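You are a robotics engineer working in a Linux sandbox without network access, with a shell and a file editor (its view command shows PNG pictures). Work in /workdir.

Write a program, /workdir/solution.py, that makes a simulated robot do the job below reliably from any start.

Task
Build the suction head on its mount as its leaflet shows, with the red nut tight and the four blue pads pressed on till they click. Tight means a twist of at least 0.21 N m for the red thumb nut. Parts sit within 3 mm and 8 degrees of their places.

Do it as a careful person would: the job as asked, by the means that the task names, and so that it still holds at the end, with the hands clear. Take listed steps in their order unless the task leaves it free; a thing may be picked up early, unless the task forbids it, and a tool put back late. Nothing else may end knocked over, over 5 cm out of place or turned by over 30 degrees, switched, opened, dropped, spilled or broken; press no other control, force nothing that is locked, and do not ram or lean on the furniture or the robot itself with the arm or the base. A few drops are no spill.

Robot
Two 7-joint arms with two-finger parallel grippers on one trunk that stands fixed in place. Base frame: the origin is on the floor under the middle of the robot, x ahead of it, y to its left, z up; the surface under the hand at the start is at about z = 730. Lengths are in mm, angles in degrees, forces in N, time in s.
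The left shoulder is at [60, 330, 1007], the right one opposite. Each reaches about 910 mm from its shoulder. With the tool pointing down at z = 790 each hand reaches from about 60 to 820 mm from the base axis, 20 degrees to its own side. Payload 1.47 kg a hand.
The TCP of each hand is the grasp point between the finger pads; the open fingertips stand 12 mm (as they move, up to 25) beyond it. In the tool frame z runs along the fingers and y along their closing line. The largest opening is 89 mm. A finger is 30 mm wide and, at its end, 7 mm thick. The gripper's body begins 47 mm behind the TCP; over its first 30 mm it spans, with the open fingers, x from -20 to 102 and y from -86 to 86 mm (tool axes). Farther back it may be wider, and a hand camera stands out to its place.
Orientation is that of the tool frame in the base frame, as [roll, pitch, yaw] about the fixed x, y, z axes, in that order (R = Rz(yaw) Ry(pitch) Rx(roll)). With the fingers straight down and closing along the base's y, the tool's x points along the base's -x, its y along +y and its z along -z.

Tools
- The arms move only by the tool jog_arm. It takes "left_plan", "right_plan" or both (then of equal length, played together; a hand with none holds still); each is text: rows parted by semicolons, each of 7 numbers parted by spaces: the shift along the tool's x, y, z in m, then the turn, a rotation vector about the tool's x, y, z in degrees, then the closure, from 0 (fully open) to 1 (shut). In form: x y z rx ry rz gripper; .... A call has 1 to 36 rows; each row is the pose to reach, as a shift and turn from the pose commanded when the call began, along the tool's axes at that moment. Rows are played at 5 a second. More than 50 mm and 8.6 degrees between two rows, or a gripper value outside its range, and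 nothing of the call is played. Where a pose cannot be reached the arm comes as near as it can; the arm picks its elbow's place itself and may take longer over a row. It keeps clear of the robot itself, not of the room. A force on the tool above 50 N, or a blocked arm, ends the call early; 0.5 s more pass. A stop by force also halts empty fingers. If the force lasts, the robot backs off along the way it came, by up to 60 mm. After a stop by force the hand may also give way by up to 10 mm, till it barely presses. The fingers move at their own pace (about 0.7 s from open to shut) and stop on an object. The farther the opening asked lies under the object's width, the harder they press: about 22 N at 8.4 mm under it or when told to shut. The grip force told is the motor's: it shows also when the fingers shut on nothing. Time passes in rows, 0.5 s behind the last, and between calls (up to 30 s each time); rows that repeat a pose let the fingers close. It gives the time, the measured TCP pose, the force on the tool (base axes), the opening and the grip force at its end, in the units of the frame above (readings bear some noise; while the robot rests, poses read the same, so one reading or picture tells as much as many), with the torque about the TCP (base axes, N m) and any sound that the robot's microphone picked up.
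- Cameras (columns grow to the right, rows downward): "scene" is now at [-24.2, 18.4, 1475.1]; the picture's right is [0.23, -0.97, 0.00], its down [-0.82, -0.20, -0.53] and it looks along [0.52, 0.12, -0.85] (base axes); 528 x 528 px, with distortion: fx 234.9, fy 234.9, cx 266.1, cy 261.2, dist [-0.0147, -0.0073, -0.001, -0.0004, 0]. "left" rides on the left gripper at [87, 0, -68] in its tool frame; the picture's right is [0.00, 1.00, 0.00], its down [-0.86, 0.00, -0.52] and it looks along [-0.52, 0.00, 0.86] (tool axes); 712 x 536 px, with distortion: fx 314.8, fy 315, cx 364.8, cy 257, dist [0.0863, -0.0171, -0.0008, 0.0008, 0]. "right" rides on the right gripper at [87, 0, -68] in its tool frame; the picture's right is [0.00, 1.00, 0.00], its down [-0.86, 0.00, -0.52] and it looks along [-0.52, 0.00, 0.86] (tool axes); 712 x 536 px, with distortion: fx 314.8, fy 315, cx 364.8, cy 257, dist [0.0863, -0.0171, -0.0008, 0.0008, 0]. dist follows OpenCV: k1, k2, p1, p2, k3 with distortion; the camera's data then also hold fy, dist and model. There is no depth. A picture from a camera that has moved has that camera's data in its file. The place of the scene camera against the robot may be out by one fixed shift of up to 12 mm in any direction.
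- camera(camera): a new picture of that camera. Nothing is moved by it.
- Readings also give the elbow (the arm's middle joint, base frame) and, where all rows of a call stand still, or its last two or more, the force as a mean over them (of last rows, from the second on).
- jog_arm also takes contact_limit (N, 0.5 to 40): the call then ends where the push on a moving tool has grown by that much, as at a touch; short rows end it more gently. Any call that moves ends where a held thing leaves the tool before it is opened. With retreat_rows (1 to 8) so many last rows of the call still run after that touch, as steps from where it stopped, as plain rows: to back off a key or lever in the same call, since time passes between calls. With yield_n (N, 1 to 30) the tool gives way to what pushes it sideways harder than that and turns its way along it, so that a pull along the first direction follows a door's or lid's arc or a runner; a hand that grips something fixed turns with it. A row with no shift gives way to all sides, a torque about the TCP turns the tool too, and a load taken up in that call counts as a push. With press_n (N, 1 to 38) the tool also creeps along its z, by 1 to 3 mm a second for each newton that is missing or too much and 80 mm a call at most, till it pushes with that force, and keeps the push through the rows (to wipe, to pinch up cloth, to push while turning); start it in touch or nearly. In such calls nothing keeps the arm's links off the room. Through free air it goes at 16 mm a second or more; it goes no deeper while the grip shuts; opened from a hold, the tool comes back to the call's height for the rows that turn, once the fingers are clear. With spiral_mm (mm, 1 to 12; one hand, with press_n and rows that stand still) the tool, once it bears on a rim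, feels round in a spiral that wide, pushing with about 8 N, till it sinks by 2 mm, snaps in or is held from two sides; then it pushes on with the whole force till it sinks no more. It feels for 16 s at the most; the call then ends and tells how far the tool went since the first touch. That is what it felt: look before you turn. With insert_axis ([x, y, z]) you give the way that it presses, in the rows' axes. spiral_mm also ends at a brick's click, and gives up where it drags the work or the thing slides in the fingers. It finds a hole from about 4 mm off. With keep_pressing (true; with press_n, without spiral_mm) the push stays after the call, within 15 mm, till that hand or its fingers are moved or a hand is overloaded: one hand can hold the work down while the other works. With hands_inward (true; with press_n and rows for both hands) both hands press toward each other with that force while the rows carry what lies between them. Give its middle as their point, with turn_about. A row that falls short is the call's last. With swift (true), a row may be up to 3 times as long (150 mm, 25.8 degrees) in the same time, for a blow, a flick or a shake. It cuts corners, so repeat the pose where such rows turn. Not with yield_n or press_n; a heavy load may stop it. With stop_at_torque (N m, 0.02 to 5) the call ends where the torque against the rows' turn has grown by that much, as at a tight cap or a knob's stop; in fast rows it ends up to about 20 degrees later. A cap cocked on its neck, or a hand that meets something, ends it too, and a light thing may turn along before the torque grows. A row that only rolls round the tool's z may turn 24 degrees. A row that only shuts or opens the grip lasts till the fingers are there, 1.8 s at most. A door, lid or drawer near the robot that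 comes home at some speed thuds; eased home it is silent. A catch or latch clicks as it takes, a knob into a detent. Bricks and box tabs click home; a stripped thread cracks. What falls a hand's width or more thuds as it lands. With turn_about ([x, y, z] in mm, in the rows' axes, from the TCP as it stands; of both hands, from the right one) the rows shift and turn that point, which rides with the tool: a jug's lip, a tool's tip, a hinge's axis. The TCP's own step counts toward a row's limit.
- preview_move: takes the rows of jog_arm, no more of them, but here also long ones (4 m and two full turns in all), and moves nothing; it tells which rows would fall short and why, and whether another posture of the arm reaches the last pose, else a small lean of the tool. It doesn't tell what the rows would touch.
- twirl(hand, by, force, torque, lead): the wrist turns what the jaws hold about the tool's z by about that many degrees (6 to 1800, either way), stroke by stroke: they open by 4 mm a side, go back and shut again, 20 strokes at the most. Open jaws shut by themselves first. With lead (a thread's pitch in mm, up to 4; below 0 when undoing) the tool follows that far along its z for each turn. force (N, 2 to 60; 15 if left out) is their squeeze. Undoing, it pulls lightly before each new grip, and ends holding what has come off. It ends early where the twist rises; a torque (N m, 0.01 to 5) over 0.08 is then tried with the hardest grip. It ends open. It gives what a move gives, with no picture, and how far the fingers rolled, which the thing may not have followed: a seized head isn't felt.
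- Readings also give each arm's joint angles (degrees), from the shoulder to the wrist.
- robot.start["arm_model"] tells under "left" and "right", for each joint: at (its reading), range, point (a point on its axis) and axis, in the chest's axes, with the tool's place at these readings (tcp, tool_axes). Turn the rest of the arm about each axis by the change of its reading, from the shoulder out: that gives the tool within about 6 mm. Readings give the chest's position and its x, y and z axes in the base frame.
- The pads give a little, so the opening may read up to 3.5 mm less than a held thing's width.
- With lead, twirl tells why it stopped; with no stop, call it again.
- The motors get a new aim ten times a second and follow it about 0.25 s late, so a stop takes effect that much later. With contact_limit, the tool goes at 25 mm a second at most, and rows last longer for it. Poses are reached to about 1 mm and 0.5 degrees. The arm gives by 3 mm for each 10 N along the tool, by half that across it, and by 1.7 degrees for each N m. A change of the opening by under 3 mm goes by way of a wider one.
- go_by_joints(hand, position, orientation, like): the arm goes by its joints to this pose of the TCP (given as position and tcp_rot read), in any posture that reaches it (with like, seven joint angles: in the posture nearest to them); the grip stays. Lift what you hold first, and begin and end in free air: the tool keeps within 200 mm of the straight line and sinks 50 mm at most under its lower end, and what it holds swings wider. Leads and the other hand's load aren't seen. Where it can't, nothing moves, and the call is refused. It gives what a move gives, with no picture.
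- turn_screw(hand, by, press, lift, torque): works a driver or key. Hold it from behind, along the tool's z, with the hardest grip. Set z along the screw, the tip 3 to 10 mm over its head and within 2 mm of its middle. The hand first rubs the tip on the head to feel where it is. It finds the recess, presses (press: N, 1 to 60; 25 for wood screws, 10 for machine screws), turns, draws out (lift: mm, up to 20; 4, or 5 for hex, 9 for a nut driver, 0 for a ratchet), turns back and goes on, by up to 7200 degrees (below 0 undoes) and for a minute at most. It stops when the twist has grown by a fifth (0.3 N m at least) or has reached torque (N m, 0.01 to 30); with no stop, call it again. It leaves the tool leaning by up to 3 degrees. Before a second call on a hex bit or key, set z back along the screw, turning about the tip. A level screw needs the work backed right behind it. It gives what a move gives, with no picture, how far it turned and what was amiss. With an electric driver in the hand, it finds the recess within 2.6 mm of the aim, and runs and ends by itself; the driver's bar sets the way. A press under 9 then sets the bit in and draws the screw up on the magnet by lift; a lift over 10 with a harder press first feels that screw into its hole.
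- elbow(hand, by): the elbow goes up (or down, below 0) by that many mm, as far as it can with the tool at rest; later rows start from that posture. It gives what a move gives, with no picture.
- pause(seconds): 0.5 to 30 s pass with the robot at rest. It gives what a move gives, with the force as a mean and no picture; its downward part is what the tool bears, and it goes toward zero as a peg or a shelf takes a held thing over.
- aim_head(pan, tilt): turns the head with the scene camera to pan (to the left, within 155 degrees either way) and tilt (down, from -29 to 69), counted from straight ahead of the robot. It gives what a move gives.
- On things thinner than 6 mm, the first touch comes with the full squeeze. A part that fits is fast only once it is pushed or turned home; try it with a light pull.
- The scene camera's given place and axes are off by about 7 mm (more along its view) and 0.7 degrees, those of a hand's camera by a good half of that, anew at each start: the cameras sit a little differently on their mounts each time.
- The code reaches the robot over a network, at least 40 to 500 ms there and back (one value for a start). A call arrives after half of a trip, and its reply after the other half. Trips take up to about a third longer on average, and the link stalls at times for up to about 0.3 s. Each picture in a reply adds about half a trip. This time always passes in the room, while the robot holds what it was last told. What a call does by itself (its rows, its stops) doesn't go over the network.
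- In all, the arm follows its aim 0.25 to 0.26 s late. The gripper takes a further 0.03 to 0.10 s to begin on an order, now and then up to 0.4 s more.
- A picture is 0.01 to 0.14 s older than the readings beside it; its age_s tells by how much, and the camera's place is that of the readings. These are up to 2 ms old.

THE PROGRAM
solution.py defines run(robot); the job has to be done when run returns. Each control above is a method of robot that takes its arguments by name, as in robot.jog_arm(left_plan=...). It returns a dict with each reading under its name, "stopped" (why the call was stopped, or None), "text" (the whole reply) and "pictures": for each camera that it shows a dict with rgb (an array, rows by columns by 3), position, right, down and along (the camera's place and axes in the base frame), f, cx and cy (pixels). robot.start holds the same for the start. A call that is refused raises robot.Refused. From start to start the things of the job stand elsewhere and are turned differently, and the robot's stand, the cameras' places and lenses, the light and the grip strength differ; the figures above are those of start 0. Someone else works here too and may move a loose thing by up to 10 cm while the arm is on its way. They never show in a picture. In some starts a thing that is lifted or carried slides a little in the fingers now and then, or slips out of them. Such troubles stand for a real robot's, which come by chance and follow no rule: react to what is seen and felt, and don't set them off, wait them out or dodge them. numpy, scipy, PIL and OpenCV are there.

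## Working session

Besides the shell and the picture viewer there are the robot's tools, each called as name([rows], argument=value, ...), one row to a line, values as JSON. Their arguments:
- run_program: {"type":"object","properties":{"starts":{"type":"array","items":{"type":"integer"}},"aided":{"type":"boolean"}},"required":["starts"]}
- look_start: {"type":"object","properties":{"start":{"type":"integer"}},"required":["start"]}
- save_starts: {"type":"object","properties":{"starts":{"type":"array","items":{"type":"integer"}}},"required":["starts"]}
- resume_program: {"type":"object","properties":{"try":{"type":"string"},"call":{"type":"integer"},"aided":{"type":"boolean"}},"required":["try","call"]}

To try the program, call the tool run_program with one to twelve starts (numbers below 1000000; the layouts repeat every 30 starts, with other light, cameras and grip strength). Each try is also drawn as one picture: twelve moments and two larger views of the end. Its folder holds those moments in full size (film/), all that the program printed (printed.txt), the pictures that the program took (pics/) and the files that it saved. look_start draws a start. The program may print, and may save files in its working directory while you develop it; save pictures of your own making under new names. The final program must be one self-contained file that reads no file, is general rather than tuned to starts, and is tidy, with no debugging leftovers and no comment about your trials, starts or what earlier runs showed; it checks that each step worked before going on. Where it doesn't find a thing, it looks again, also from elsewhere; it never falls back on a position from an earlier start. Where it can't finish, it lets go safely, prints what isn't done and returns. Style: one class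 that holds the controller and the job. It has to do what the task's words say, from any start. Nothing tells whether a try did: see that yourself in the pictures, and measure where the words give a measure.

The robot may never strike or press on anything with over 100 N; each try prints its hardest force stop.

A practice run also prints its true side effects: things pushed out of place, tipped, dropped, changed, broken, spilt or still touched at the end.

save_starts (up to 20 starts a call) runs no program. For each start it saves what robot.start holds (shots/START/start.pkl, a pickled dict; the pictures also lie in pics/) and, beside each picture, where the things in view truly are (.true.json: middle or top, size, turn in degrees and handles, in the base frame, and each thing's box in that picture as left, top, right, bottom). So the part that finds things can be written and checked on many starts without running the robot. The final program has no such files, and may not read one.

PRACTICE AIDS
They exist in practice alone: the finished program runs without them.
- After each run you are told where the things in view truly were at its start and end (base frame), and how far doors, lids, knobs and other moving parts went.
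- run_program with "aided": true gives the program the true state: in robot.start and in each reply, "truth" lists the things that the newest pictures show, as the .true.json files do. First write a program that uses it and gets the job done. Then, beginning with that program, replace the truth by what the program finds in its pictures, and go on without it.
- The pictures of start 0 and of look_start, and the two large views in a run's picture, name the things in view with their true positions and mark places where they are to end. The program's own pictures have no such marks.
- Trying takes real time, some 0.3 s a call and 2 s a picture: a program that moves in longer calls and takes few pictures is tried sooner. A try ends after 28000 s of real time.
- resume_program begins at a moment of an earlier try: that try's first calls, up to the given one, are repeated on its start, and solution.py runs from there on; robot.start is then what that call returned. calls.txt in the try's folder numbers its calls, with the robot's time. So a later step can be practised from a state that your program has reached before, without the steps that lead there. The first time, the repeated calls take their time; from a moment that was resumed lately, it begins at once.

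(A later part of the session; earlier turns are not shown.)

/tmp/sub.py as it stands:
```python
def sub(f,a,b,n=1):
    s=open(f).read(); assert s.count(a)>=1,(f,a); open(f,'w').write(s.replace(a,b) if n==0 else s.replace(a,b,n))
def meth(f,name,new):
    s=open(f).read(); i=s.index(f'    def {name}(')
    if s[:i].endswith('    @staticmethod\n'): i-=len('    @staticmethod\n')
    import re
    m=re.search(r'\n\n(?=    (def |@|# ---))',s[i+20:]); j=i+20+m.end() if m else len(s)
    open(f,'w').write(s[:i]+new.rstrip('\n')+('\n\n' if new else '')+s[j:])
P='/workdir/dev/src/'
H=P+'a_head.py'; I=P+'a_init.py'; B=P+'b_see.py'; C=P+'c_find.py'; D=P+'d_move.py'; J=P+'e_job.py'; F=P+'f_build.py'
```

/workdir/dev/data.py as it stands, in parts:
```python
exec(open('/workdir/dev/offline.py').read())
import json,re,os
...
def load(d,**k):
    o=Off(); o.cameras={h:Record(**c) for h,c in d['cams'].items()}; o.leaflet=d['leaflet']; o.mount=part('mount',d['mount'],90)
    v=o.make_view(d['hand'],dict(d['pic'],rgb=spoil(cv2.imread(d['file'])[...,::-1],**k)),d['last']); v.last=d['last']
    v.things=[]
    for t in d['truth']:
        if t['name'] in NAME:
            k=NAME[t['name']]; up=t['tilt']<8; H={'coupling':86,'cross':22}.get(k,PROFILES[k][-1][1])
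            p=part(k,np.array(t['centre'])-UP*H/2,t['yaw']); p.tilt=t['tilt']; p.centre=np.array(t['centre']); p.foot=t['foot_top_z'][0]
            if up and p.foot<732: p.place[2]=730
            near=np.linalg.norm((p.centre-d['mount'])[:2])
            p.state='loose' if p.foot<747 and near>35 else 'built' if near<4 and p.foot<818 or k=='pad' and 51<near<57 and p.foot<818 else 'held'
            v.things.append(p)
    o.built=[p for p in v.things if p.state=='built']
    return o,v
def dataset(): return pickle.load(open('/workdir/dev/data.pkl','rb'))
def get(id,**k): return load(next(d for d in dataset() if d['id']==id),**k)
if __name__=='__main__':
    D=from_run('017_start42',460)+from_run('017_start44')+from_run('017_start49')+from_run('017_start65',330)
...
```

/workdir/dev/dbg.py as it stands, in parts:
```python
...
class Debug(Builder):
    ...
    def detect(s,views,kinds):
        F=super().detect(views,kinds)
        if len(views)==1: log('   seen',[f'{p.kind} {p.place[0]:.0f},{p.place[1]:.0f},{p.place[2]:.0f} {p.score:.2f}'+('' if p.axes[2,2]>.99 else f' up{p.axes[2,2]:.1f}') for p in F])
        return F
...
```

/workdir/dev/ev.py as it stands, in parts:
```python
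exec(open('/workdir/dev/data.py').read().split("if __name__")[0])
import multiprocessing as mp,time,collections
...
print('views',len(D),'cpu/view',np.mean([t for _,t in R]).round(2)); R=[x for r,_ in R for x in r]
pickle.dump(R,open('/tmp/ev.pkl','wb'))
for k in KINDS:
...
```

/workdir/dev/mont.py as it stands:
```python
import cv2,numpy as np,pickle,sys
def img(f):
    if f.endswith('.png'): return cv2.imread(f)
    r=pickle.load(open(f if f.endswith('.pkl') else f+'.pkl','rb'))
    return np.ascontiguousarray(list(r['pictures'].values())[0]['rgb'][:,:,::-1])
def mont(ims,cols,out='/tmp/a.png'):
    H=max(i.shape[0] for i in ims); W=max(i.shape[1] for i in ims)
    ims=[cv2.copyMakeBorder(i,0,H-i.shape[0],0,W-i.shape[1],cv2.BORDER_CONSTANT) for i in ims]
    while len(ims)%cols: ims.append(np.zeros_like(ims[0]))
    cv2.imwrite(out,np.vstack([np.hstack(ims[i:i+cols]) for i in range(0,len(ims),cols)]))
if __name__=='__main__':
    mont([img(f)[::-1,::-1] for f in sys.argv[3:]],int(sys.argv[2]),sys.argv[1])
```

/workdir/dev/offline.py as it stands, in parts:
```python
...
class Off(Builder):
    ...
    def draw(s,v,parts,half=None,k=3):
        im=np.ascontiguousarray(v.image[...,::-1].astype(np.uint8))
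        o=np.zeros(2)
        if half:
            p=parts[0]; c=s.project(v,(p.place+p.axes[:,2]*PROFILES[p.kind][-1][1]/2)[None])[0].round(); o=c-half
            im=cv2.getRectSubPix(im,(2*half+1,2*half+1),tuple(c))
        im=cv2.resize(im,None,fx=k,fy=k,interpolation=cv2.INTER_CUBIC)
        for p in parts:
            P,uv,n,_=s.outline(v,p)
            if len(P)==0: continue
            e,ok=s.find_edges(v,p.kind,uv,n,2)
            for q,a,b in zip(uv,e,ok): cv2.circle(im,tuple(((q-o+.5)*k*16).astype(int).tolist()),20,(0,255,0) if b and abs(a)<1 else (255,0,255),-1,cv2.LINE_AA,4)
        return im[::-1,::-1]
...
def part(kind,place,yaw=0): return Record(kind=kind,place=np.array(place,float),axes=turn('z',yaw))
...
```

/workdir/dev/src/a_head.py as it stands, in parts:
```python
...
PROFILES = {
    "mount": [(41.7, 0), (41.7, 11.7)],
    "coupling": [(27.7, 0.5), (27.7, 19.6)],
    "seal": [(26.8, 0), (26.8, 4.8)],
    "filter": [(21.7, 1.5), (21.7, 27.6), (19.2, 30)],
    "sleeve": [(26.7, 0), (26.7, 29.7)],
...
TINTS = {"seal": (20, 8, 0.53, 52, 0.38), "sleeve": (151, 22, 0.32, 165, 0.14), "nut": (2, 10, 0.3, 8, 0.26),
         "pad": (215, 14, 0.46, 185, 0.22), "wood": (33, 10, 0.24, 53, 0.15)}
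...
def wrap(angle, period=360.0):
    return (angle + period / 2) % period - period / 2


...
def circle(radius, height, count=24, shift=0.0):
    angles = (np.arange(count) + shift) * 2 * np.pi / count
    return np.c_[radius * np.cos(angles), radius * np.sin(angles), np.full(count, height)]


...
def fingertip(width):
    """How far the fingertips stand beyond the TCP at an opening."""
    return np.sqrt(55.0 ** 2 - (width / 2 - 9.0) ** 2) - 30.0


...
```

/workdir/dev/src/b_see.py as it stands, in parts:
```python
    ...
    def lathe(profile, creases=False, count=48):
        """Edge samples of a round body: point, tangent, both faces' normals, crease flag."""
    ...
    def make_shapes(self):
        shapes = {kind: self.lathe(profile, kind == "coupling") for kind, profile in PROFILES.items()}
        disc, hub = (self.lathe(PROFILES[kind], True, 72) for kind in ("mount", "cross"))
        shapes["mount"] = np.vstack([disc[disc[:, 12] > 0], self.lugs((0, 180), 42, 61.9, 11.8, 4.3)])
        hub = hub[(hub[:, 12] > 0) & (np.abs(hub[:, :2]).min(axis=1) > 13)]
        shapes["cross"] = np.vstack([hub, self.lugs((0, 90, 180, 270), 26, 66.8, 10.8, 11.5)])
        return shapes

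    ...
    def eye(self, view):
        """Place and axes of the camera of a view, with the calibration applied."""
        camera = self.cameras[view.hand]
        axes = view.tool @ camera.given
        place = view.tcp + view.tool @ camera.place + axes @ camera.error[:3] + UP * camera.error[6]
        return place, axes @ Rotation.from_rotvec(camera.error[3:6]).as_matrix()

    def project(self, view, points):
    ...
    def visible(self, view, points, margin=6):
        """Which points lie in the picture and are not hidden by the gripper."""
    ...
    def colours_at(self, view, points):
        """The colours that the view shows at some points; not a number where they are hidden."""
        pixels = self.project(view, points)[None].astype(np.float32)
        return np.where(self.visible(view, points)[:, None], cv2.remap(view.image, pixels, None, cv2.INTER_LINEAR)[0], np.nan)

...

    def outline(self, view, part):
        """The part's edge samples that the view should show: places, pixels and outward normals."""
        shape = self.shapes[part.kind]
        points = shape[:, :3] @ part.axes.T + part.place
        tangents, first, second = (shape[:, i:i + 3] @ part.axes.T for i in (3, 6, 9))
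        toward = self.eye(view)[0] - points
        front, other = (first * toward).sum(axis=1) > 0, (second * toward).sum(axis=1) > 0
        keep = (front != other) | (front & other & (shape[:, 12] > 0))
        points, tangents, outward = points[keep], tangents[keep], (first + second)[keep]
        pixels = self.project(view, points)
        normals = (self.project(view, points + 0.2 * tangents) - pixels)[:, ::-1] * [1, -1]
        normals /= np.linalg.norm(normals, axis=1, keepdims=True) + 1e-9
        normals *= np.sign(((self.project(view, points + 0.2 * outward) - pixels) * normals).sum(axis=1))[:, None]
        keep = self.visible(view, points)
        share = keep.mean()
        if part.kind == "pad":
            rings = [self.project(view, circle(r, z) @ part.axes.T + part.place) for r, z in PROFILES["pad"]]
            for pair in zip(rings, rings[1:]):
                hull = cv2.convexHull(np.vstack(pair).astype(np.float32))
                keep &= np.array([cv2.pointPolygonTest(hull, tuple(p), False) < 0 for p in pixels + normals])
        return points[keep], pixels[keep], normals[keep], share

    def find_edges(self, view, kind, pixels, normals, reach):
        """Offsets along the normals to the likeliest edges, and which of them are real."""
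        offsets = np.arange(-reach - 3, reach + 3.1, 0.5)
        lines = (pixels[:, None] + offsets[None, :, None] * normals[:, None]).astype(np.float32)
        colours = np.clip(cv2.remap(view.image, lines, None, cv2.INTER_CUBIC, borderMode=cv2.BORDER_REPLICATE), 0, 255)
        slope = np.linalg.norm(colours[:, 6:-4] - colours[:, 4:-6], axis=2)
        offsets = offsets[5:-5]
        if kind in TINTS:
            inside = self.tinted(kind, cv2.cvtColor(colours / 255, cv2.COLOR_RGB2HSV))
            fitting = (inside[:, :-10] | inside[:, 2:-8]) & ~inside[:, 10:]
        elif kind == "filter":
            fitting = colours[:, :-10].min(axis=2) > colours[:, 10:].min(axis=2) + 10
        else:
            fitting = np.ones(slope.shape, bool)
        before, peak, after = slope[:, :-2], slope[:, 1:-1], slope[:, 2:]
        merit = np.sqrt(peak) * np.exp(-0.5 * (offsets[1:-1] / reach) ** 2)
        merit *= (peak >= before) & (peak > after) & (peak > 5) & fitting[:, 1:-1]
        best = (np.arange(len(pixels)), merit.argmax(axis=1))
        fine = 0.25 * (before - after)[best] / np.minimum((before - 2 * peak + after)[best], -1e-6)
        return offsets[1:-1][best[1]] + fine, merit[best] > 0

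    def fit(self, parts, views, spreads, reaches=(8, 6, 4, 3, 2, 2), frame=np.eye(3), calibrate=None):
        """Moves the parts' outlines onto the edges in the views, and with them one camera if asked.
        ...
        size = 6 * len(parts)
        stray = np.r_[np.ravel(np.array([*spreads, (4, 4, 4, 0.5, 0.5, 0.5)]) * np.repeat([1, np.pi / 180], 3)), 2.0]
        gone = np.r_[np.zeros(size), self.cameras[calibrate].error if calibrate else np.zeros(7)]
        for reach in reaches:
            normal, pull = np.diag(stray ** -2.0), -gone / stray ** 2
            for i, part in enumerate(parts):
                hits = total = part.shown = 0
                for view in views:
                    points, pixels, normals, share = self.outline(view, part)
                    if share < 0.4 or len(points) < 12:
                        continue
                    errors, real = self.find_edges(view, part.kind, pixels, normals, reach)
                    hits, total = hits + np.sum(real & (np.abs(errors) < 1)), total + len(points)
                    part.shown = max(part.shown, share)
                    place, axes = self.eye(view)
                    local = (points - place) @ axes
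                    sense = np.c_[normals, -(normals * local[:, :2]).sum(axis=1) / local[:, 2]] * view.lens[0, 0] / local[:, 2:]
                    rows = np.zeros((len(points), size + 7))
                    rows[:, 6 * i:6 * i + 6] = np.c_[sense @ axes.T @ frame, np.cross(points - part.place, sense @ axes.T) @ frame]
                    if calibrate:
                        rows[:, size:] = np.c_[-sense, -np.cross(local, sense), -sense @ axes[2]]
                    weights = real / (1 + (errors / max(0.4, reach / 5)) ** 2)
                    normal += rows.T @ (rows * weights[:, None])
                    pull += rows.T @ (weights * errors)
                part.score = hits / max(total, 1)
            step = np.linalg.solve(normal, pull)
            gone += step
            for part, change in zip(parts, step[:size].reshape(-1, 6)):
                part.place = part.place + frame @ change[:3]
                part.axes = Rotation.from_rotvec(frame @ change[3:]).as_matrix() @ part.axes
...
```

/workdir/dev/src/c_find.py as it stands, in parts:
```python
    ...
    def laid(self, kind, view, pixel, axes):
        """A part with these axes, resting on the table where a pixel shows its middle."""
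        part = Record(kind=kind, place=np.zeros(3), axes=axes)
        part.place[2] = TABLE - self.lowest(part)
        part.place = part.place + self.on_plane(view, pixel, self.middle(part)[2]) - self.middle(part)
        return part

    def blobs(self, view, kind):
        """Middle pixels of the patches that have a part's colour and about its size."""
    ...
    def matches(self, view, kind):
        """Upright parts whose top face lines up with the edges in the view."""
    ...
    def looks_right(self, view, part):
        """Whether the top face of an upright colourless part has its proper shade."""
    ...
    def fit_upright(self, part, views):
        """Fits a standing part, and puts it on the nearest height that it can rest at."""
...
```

View /tmp/m1.png

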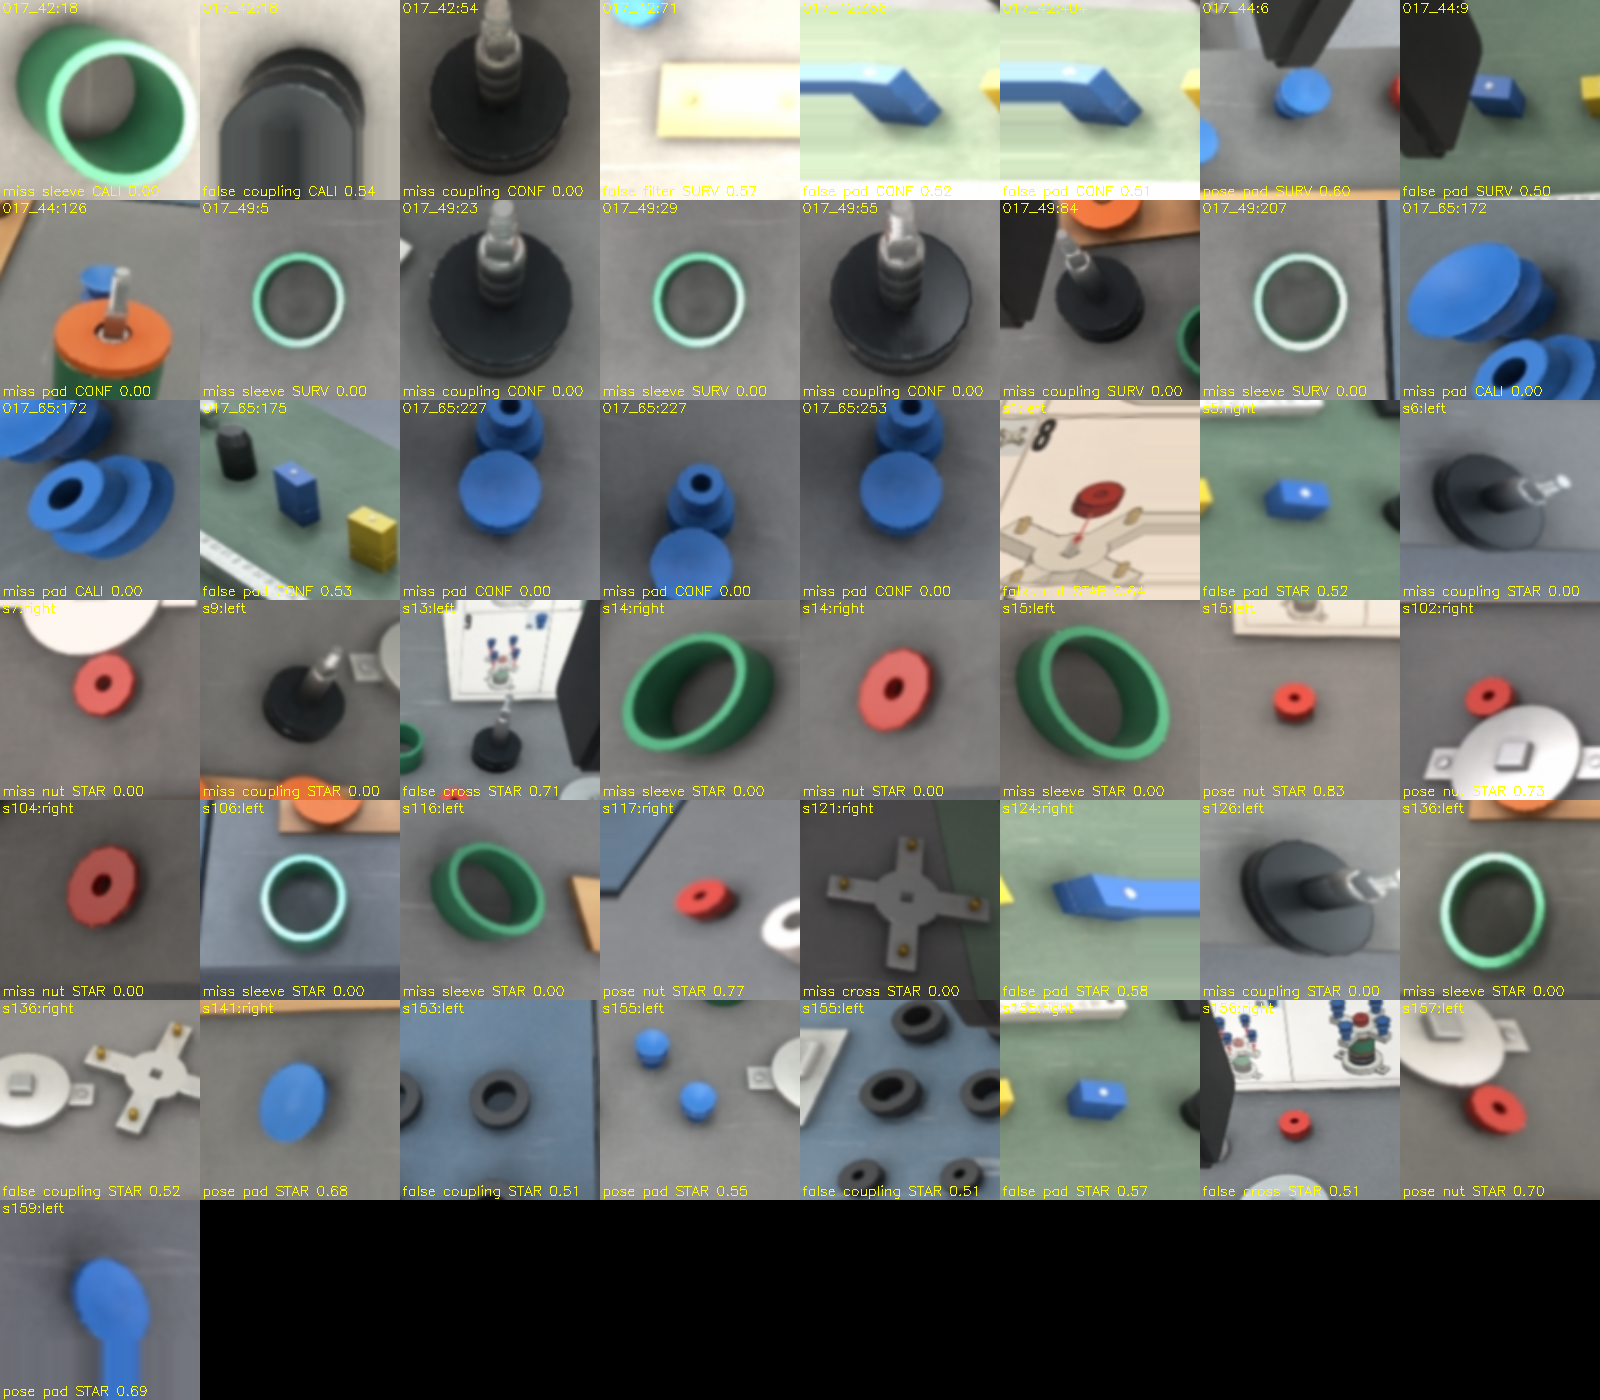

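View /tmp/m.png

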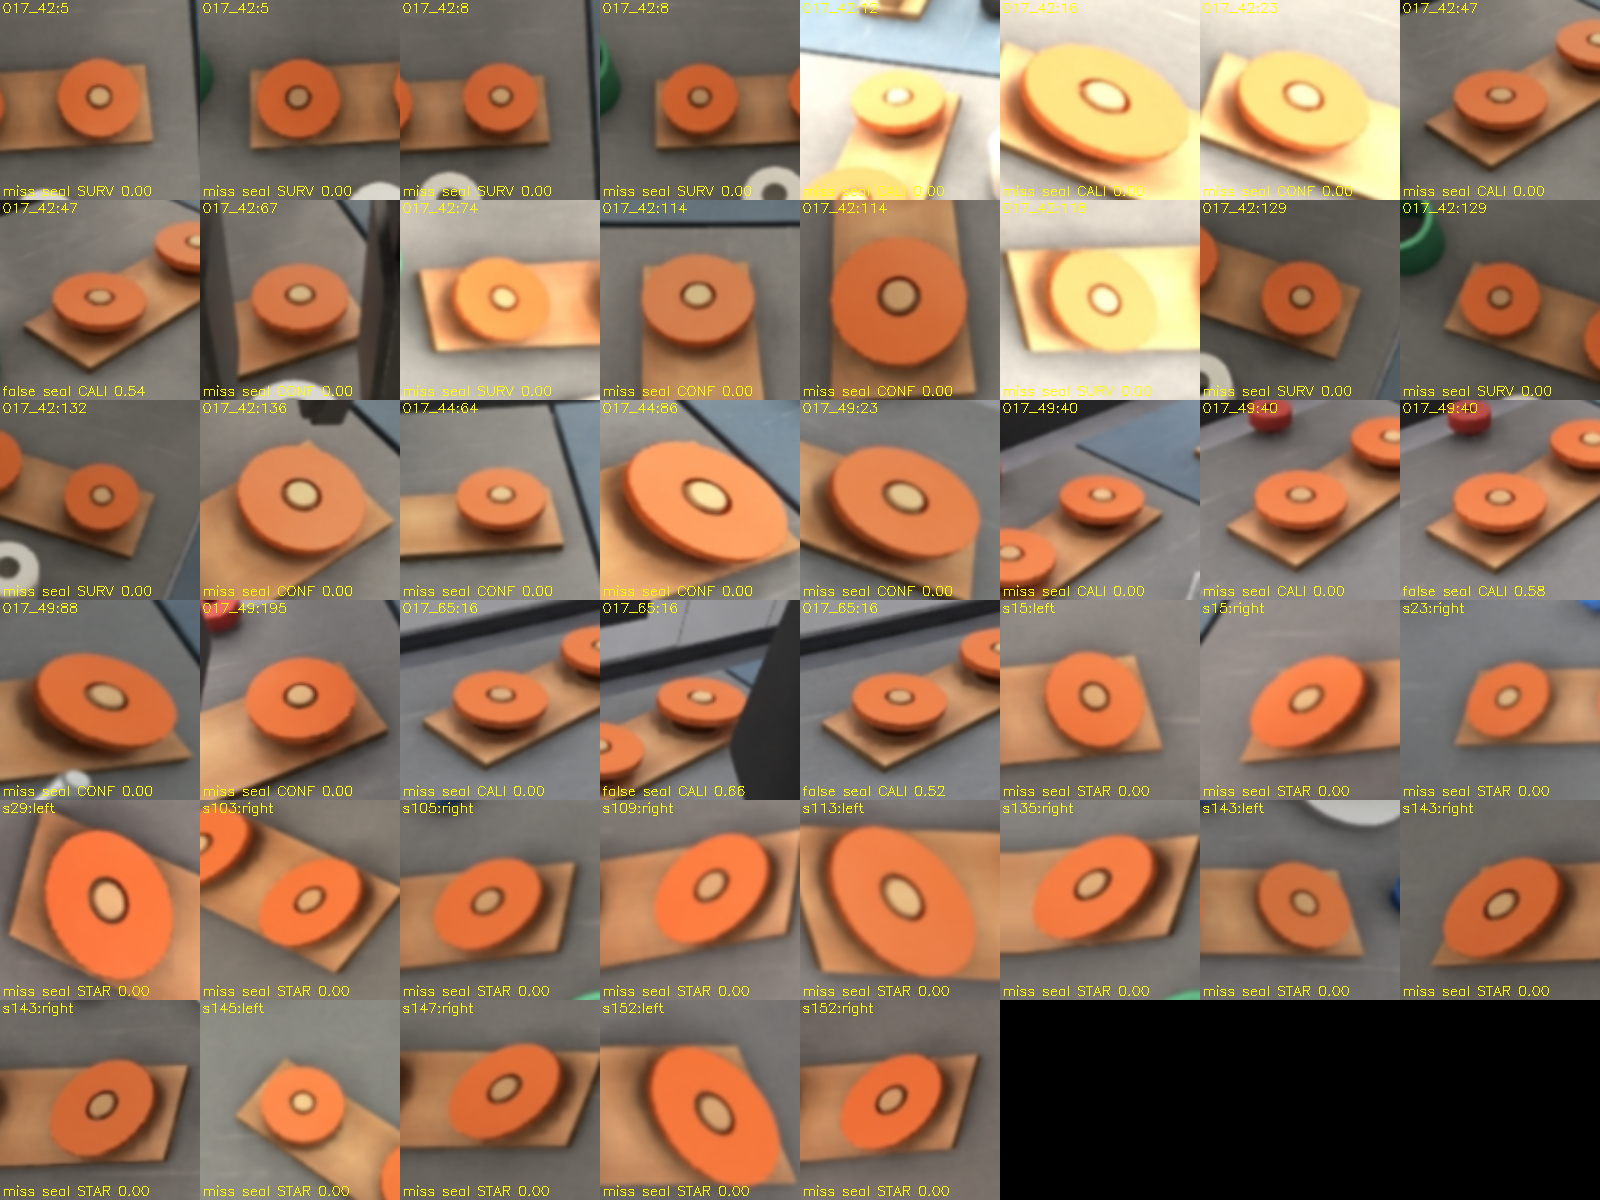

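```bash
cd /workdir; cat > /tmp/a.py <<'E'
exec(open('/workdir/dev/data.py').read().split("if __name__")[0])
ims=[]
for id,k in [('s14:right','sleeve'),('s15:left','sleeve'),('s116:left','sleeve'),('s7:right','nut'),('s14:right','nut'),('s104:right','nut'),('s15:right','nut'),('s117:right','nut'),('s157:right','nut'),('017_start44:6','pad'),('s6:left','coupling'),('s9:left','coupling')]:
    o,v=get(id); T=[p for p in v.things if p.kind==k]
    S=[o.fit_upright(o.laid(k,v,px,np.eye(3)),[v]) for px in o.blobs(v,k)] if k in TINTS else [o.fit_upright(q,[v]) for q in o.matches(v,k) if o.looks_right(v,q)]
    print(id,[(q.place.round(1),round(q.score,2)) for q in S],[p.place for p in T])
    p=min(S,key=lambda q:q.score) if S and k!='coupling' else o.fit_upright(T[0],[v])
    im=cv2.resize(o.draw(v,[p],50,4),(400,400)); cv2.putText(im,f"{id} {p.score:.2f}",(5,20),0,.6,(0,255,255),2); ims.append(im)
mont(ims,4,'/tmp/m.png')
E
python3 /tmp/a.py
```

```text
s14:right [(array([431.8, 161.9, 730. ]), np.float64(0.5))] [array([429., 162., 730.])]
s15:left [(array([389.2, -42.5, 730. ]), np.float64(0.34))] [array([387., -47., 730.])]
s116:left [(array([421.8, -13.9, 730. ]), np.float64(0.49))] [array([417., -21., 730.])]
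s7:right [(array([444.6,  59. , 730. ]), np.float64(0.43))] [array([437.,  62., 730.])]
s14:right [(array([376.8,  75.6, 730. ]), np.float64(0.48))] [array([373.,  75., 730.])]
s104:right [(array([378.7,  72.4, 730. ]), np.float64(0.48))] [array([373.,  75., 730.])]
s15:right [(array([673. ,  98.9, 730. ]), np.float64(0.92))] [array([678., 108., 730.])]
s117:right [(array([605.5, 241.1, 730. ]), np.float64(0.7))] [array([607., 248., 730.])]
s157:right [(array([429.1,  66.1, 730. ]), np.float64(0.72))] [array([437.,  62., 730.])]
017_start44:6 [(array([375.1,  -4.2, 730. ]), np.float64(0.55)), (array([410. , -77.8, 730. ]), np.float64(0.83)), (array([ 451. , -323.2,  730. ]), np.float64(0.23))] [array([380., 277., 730.]), array([575., 257., 730.]), array([410., -75., 730.]), array([378.,  -4., 730.])]
s6:left [(array([653. , 423.5, 730. ]), np.float64(0.48)), (array([652. , 350.7, 730. ]), np.float64(0.33)), (array([573.7, 422.1, 730. ]), np.float64(0.32)), (array([357.3,  30.2, 730. ]), np.float64(0.38)), (array([574.7, 343.1, 730. ]), np.float64(0.31))] [array([359.,  13., 730.])]
s9:left [(array([665.1, 474.2, 730. ]), np.float64(0.46)), (array([584.8, 474.9, 730. ]), np.float64(0.48)), (array([663.8, 395.1, 730. ]), np.float64(0.35)), (array([584.9, 395.5, 730. ]), np.float64(0.31)), (array([548.5, 141.4, 730. ]), np.float64(0.45)), (array([602.8,  34.8, 730. ]), np.float64(0.42))] [array([559., 137., 730.])]
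```

View /tmp/m.png

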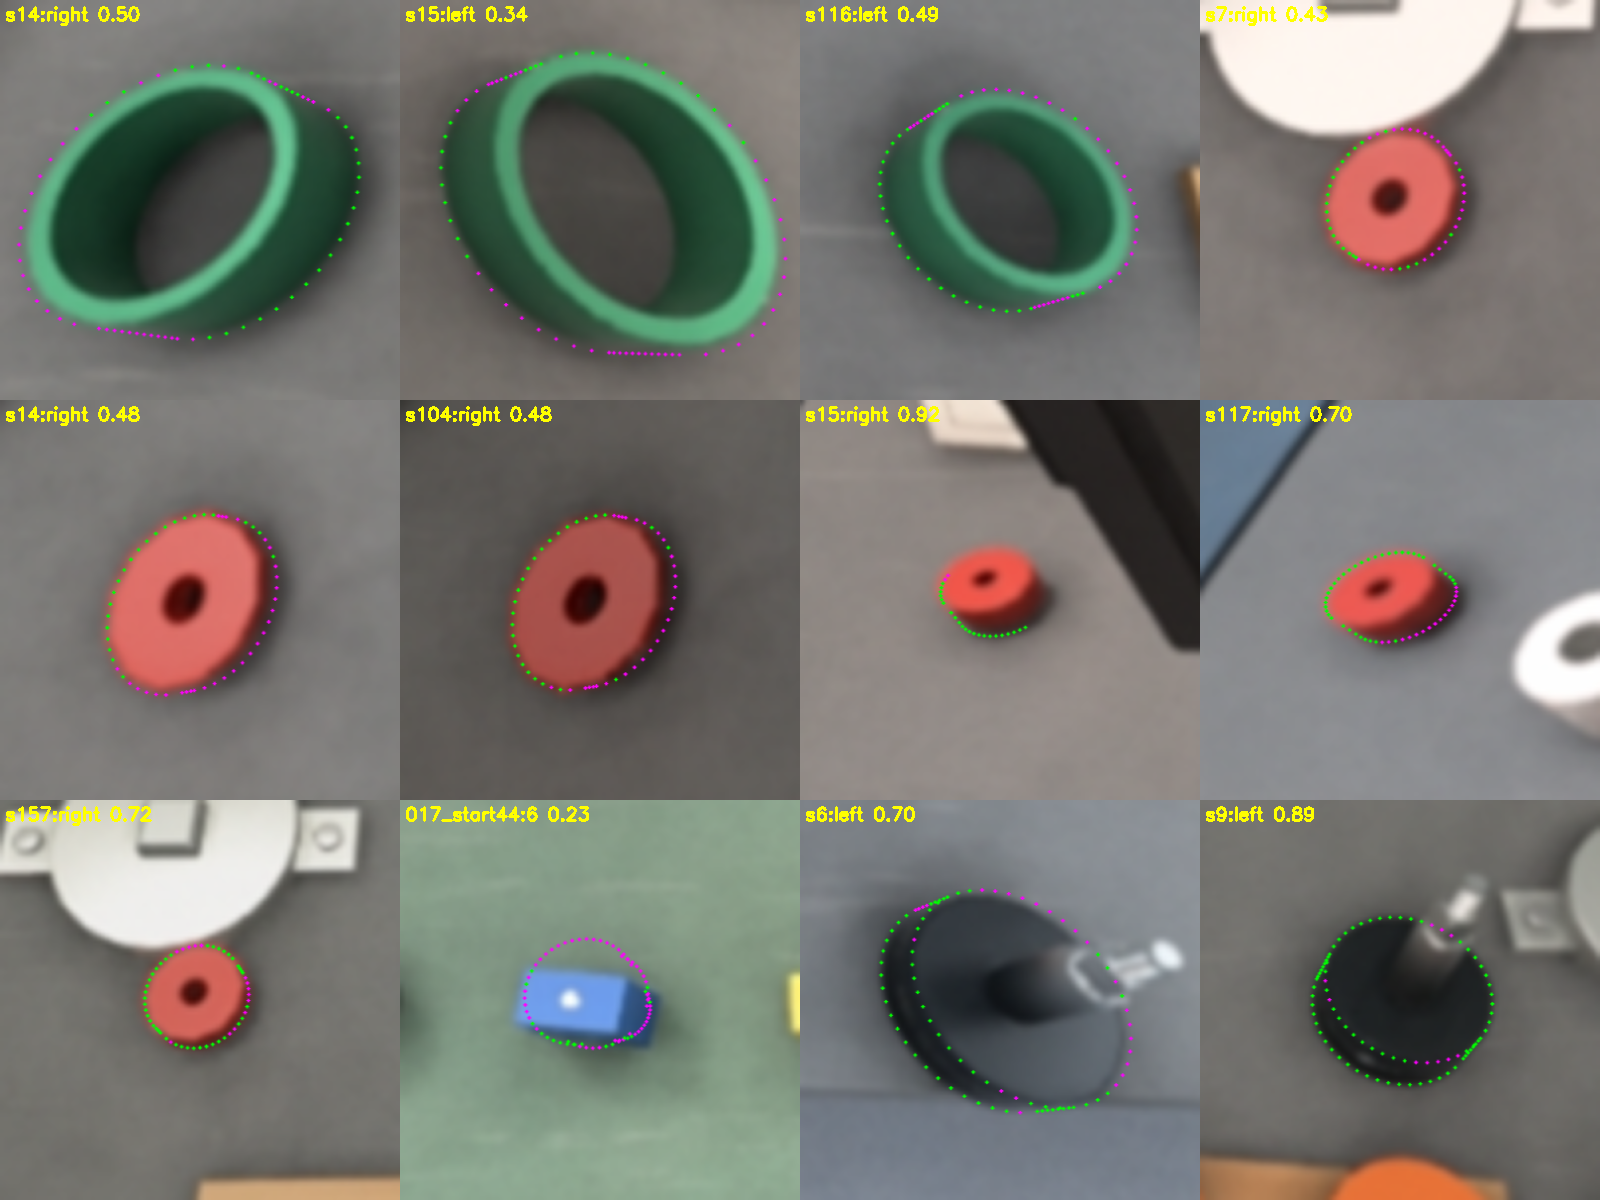

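```bash
cd /workdir; cp -r dev/src /tmp/src_v1; cat > /tmp/e.py <<'E'
exec(open('/tmp/sub.py').read())
meth(B,'tinted','''    @staticmethod
    def tinted(kind, hsv, strictness=1.0):
        hue, tolerance, saturation, pale_hue, pale_saturation = TINTS[kind]
        glare = np.clip(wrap(hsv[..., 0] - hue) / (pale_hue - hue), 0, 1) * (hsv[..., 2] > 0.96)
        return ((np.abs(wrap(hsv[..., 0] - hue - glare * (pale_hue - hue))) < tolerance) & (hsv[..., 2] > 0.06)
                & (hsv[..., 1] > strictness * (saturation + glare * (pale_saturation - saturation))))
''')
meth(B,'outline','''    def outline(self, view, part):
        """The part's edge samples that the view should show: places, pixels, outward normals and lengths."""
        shape = self.shapes[part.kind]
        points = shape[:, :3] @ part.axes.T + part.place
        tangents, first, second = (shape[:, i:i + 3] @ part.axes.T for i in (3, 6, 9))
        toward = self.eye(view)[0] - points
        front, other = (first * toward).sum(axis=1) > 0, (second * toward).sum(axis=1) > 0
        keep = (front != other) | (front & other & (shape[:, 12] > 0))
        points, tangents, outward = points[keep], tangents[keep], (first + second)[keep]
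        pixels = self.project(view, points)
        normals = (self.project(view, points + 0.2 * tangents) - pixels)[:, ::-1] * [1, -1]
        lengths = np.linalg.norm(normals, axis=1) + 1e-9
        normals *= (np.sign(((self.project(view, points + 0.2 * outward) - pixels) * normals).sum(axis=1)) / lengths)[:, None]
        keep = self.visible(view, points)
        share = keep.mean()
        x, y, z = ((points - view.tcp) @ view.tool).T
        keep &= (np.abs(x) > 25) | (np.abs(y) < view.width / 2 - 2.5) | (z > fingertip(view.width) + 6)
        if part.kind == "pad":
            rings = [self.project(view, circle(r, z) @ part.axes.T + part.place) for r, z in PROFILES["pad"]]
            for pair in zip(rings, rings[1:]):
                hull = cv2.convexHull(np.vstack(pair).astype(np.float32))
                keep &= np.array([cv2.pointPolygonTest(hull, tuple(p), False) < 0 for p in pixels + normals])
        return points[keep], pixels[keep], normals[keep], lengths[keep] / lengths.max(), share
''')
sub(B,'''            inside = self.tinted(kind, cv2.cvtColor(colours / 255, cv2.COLOR_RGB2HSV))
            fitting = (inside[:, :-10] | inside[:, 2:-8]) & ~inside[:, 10:]
''','''            hsv = cv2.cvtColor(colours / 255, cv2.COLOR_RGB2HSV)
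            inside, chroma = self.tinted(kind, hsv), self.tinted(kind, hsv, 0.4) * hsv[..., 1] * hsv[..., 2]
            fitting = (inside[:, :-10] | inside[:, 2:-8]) & ~inside[:, 10:]
            if kind in ("seal", "sleeve"):
                fitting |= chroma[:, 2:-8] > 1.3 * chroma[:, 10:] + 0.08
''')
sub(B,'''                    points, pixels, normals, share = self.outline(view, part)''','''                    points, pixels, normals, lengths, share = self.outline(view, part)''')
sub(B,'''hits, total = hits + np.sum(real & (np.abs(errors) < 1)), total + len(points)''','''hits, total = hits + np.sum(lengths * real * np.clip(1.8 - np.abs(errors), 0, 1)), total + lengths.sum()''')
sub(B,'weights = real / (1 +','weights = lengths * real / (1 +')
sub(B,'self.lathe(profile, kind == "coupling")','self.lathe(profile, kind in ("coupling", "seal"))')
sub('/workdir/dev/offline.py','P,uv,n,_=s.outline','P,uv,n,_,_=s.outline')
E
python3 /tmp/e.py; export OMP_NUM_THREADS=1 OPENBLAS_NUM_THREADS=1; time python3 dev/ev.py seal,sleeve,nut,pad
```

```text
views 509 cpu/view 0.25
seal {'ok': 310, 'miss': 47, 'false': 5} err [ 1.2  8.1 10.8] score [0.57 0.71 0.9 ] false [0.64, 0.63, 0.6, 0.56, 0.51]
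sleeve {'ok': 222, 'miss': 9} err [0.3 8.4 8.6] score [0.63 0.73 0.9 ] false []
nut {'ok': 218, 'pose': 6, 'false': 1} err [0.6 1.3 2.3] score [0.63 0.82 0.95] false [0.79]
pad {'ok': 1107, 'false': 34, 'miss': 19, 'pose': 2} err [0.6 1.3 2.3] score [0.8  0.89 0.98] false [0.63, 0.62, 0.59, 0.57, 0.56, 0.56, 0.56, 0.55]
real	1m12.517s
user	2m21.096s
sys	0m1.546s
```

```bash
cd /workdir; cat > /tmp/a.py <<'E'
exec(open('/workdir/dev/data.py').read().split("if __name__")[0])
R=pickle.load(open('/tmp/ev.pkl','rb')); D={d['id']:d for d in dataset()}; ims=[]
L=[x for x in R if x[1]=='sleeve' and x[0]=='ok' and x[5]>3][:3]+[x for x in R if x[1]=='seal' and x[0]=='ok' and x[5]>4][::5][:8]+[x for x in R if x[1]=='seal' and x[0]=='miss'][::5][:9]
for x in L:
    o,v=load(D[x[2]]); k=x[1]
    F=[f for f in o.detect([v],[k]) if np.linalg.norm((f.place-x[4])[:2])<25]
    t=min((p for p in v.things if p.kind==k),key=lambda p:np.linalg.norm(p.centre-x[4])); o.fit([t],[v],[(6,6,.1,.01,.01,.01)])
    p=F[0] if F else t
    im=cv2.resize(o.draw(v,[p],50,4),(320,320)); cv2.putText(im,f"{x[2][4:]} {x[0]} {p.score:.2f} z{p.place[2]:.0f} t{t.score:.2f}",(5,20),0,.5,(0,255,255),1); ims.append(im)
mont(ims,5,'/tmp/m.png')
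E
python3 /tmp/a.py
```

```text
(no output)
```

View /tmp/m.png

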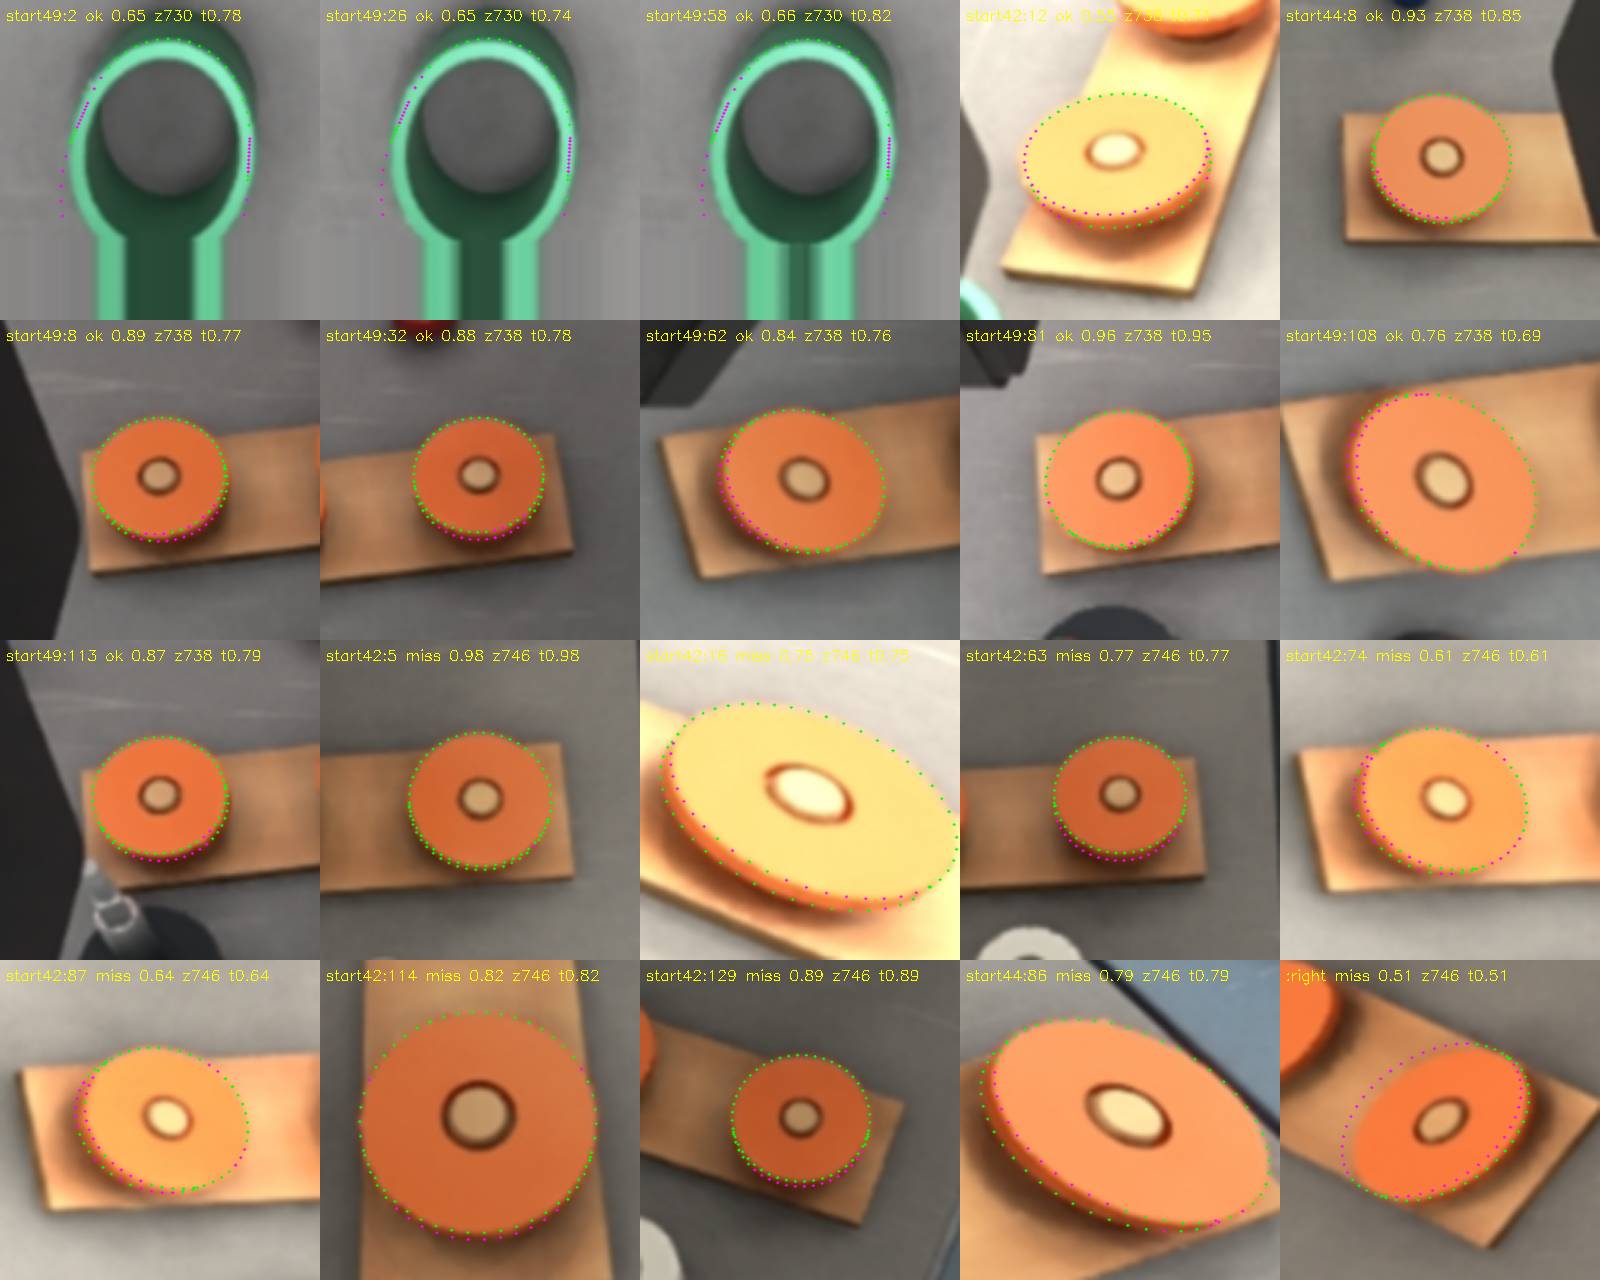

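```bash
cd /workdir; cat > /tmp/a.py <<'E'
exec(open('/workdir/dev/data.py').read().split("if __name__")[0])
import collections
Z=collections.defaultdict(list)
for d in dataset():
    if not d['cal'] or d['tag'] not in('SURVEY','CONFIRM','CALIB'): continue
    o,v=load(d); full=o.shapes['seal']; top=full[full[:,12]>0]
    for t in v.things:
        if t.kind!='seal' or t.state!='loose' or not o.visible(v,circle(30,3)+t.place).all(): continue
        dist=np.linalg.norm(t.place-o.eye(v)[0]); 
        hole=o.colours_at(v,circle(3,4,8)+t.place); wood=o.tinted('wood',cv2.cvtColor(hole[None].astype(np.float32)/255,cv2.COLOR_RGB2HSV)).mean()
        Z['wood'].append((wood,wood))
        for name,sh in(('full',full),('top',top)):
            o.shapes['seal']=sh; p=part('seal',t.place); s=t.place-o.eye(v)[0]; p.place=p.place+s*(-6/s[2])
            o.fit([p],[v],[(12,12,20,.01,.01,.01)],(6,4,3,2,2)); Z[name,'near' if dist<260 else 'far'].append((p.place[2]-745.8,p.score))
for k,z in Z.items(): z=np.array(z); print(k,len(z),np.percentile(z[:,0],[0,5,25,50,75,95,100]).round(1),np.percentile(z[:,1],[0,5,50]).round(2))
E
python3 /tmp/a.py
```

```text
wood 143 [0.2 1.  1.  1.  1.  1.  1. ] [0.25 1.   1.  ]
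('full', 'far') 133 [-5.4 -4.  -2.6 -1.6 -0.8  1.   5.5] [0.54 0.64 0.86]
('top', 'far') 133 [-2.5 -1.8 -0.7  0.   0.7  6.9 13.3] [0.61 0.66 0.97]
('full', 'near') 10 [-0.8 -0.8 -0.6 -0.4 -0.3  0.   0.3] [0.84 0.85 0.9 ]
('top', 'near') 10 [-0.2 -0.1  0.1  0.3  0.5  0.8  0.9] [0.96 0.96 0.99]
```

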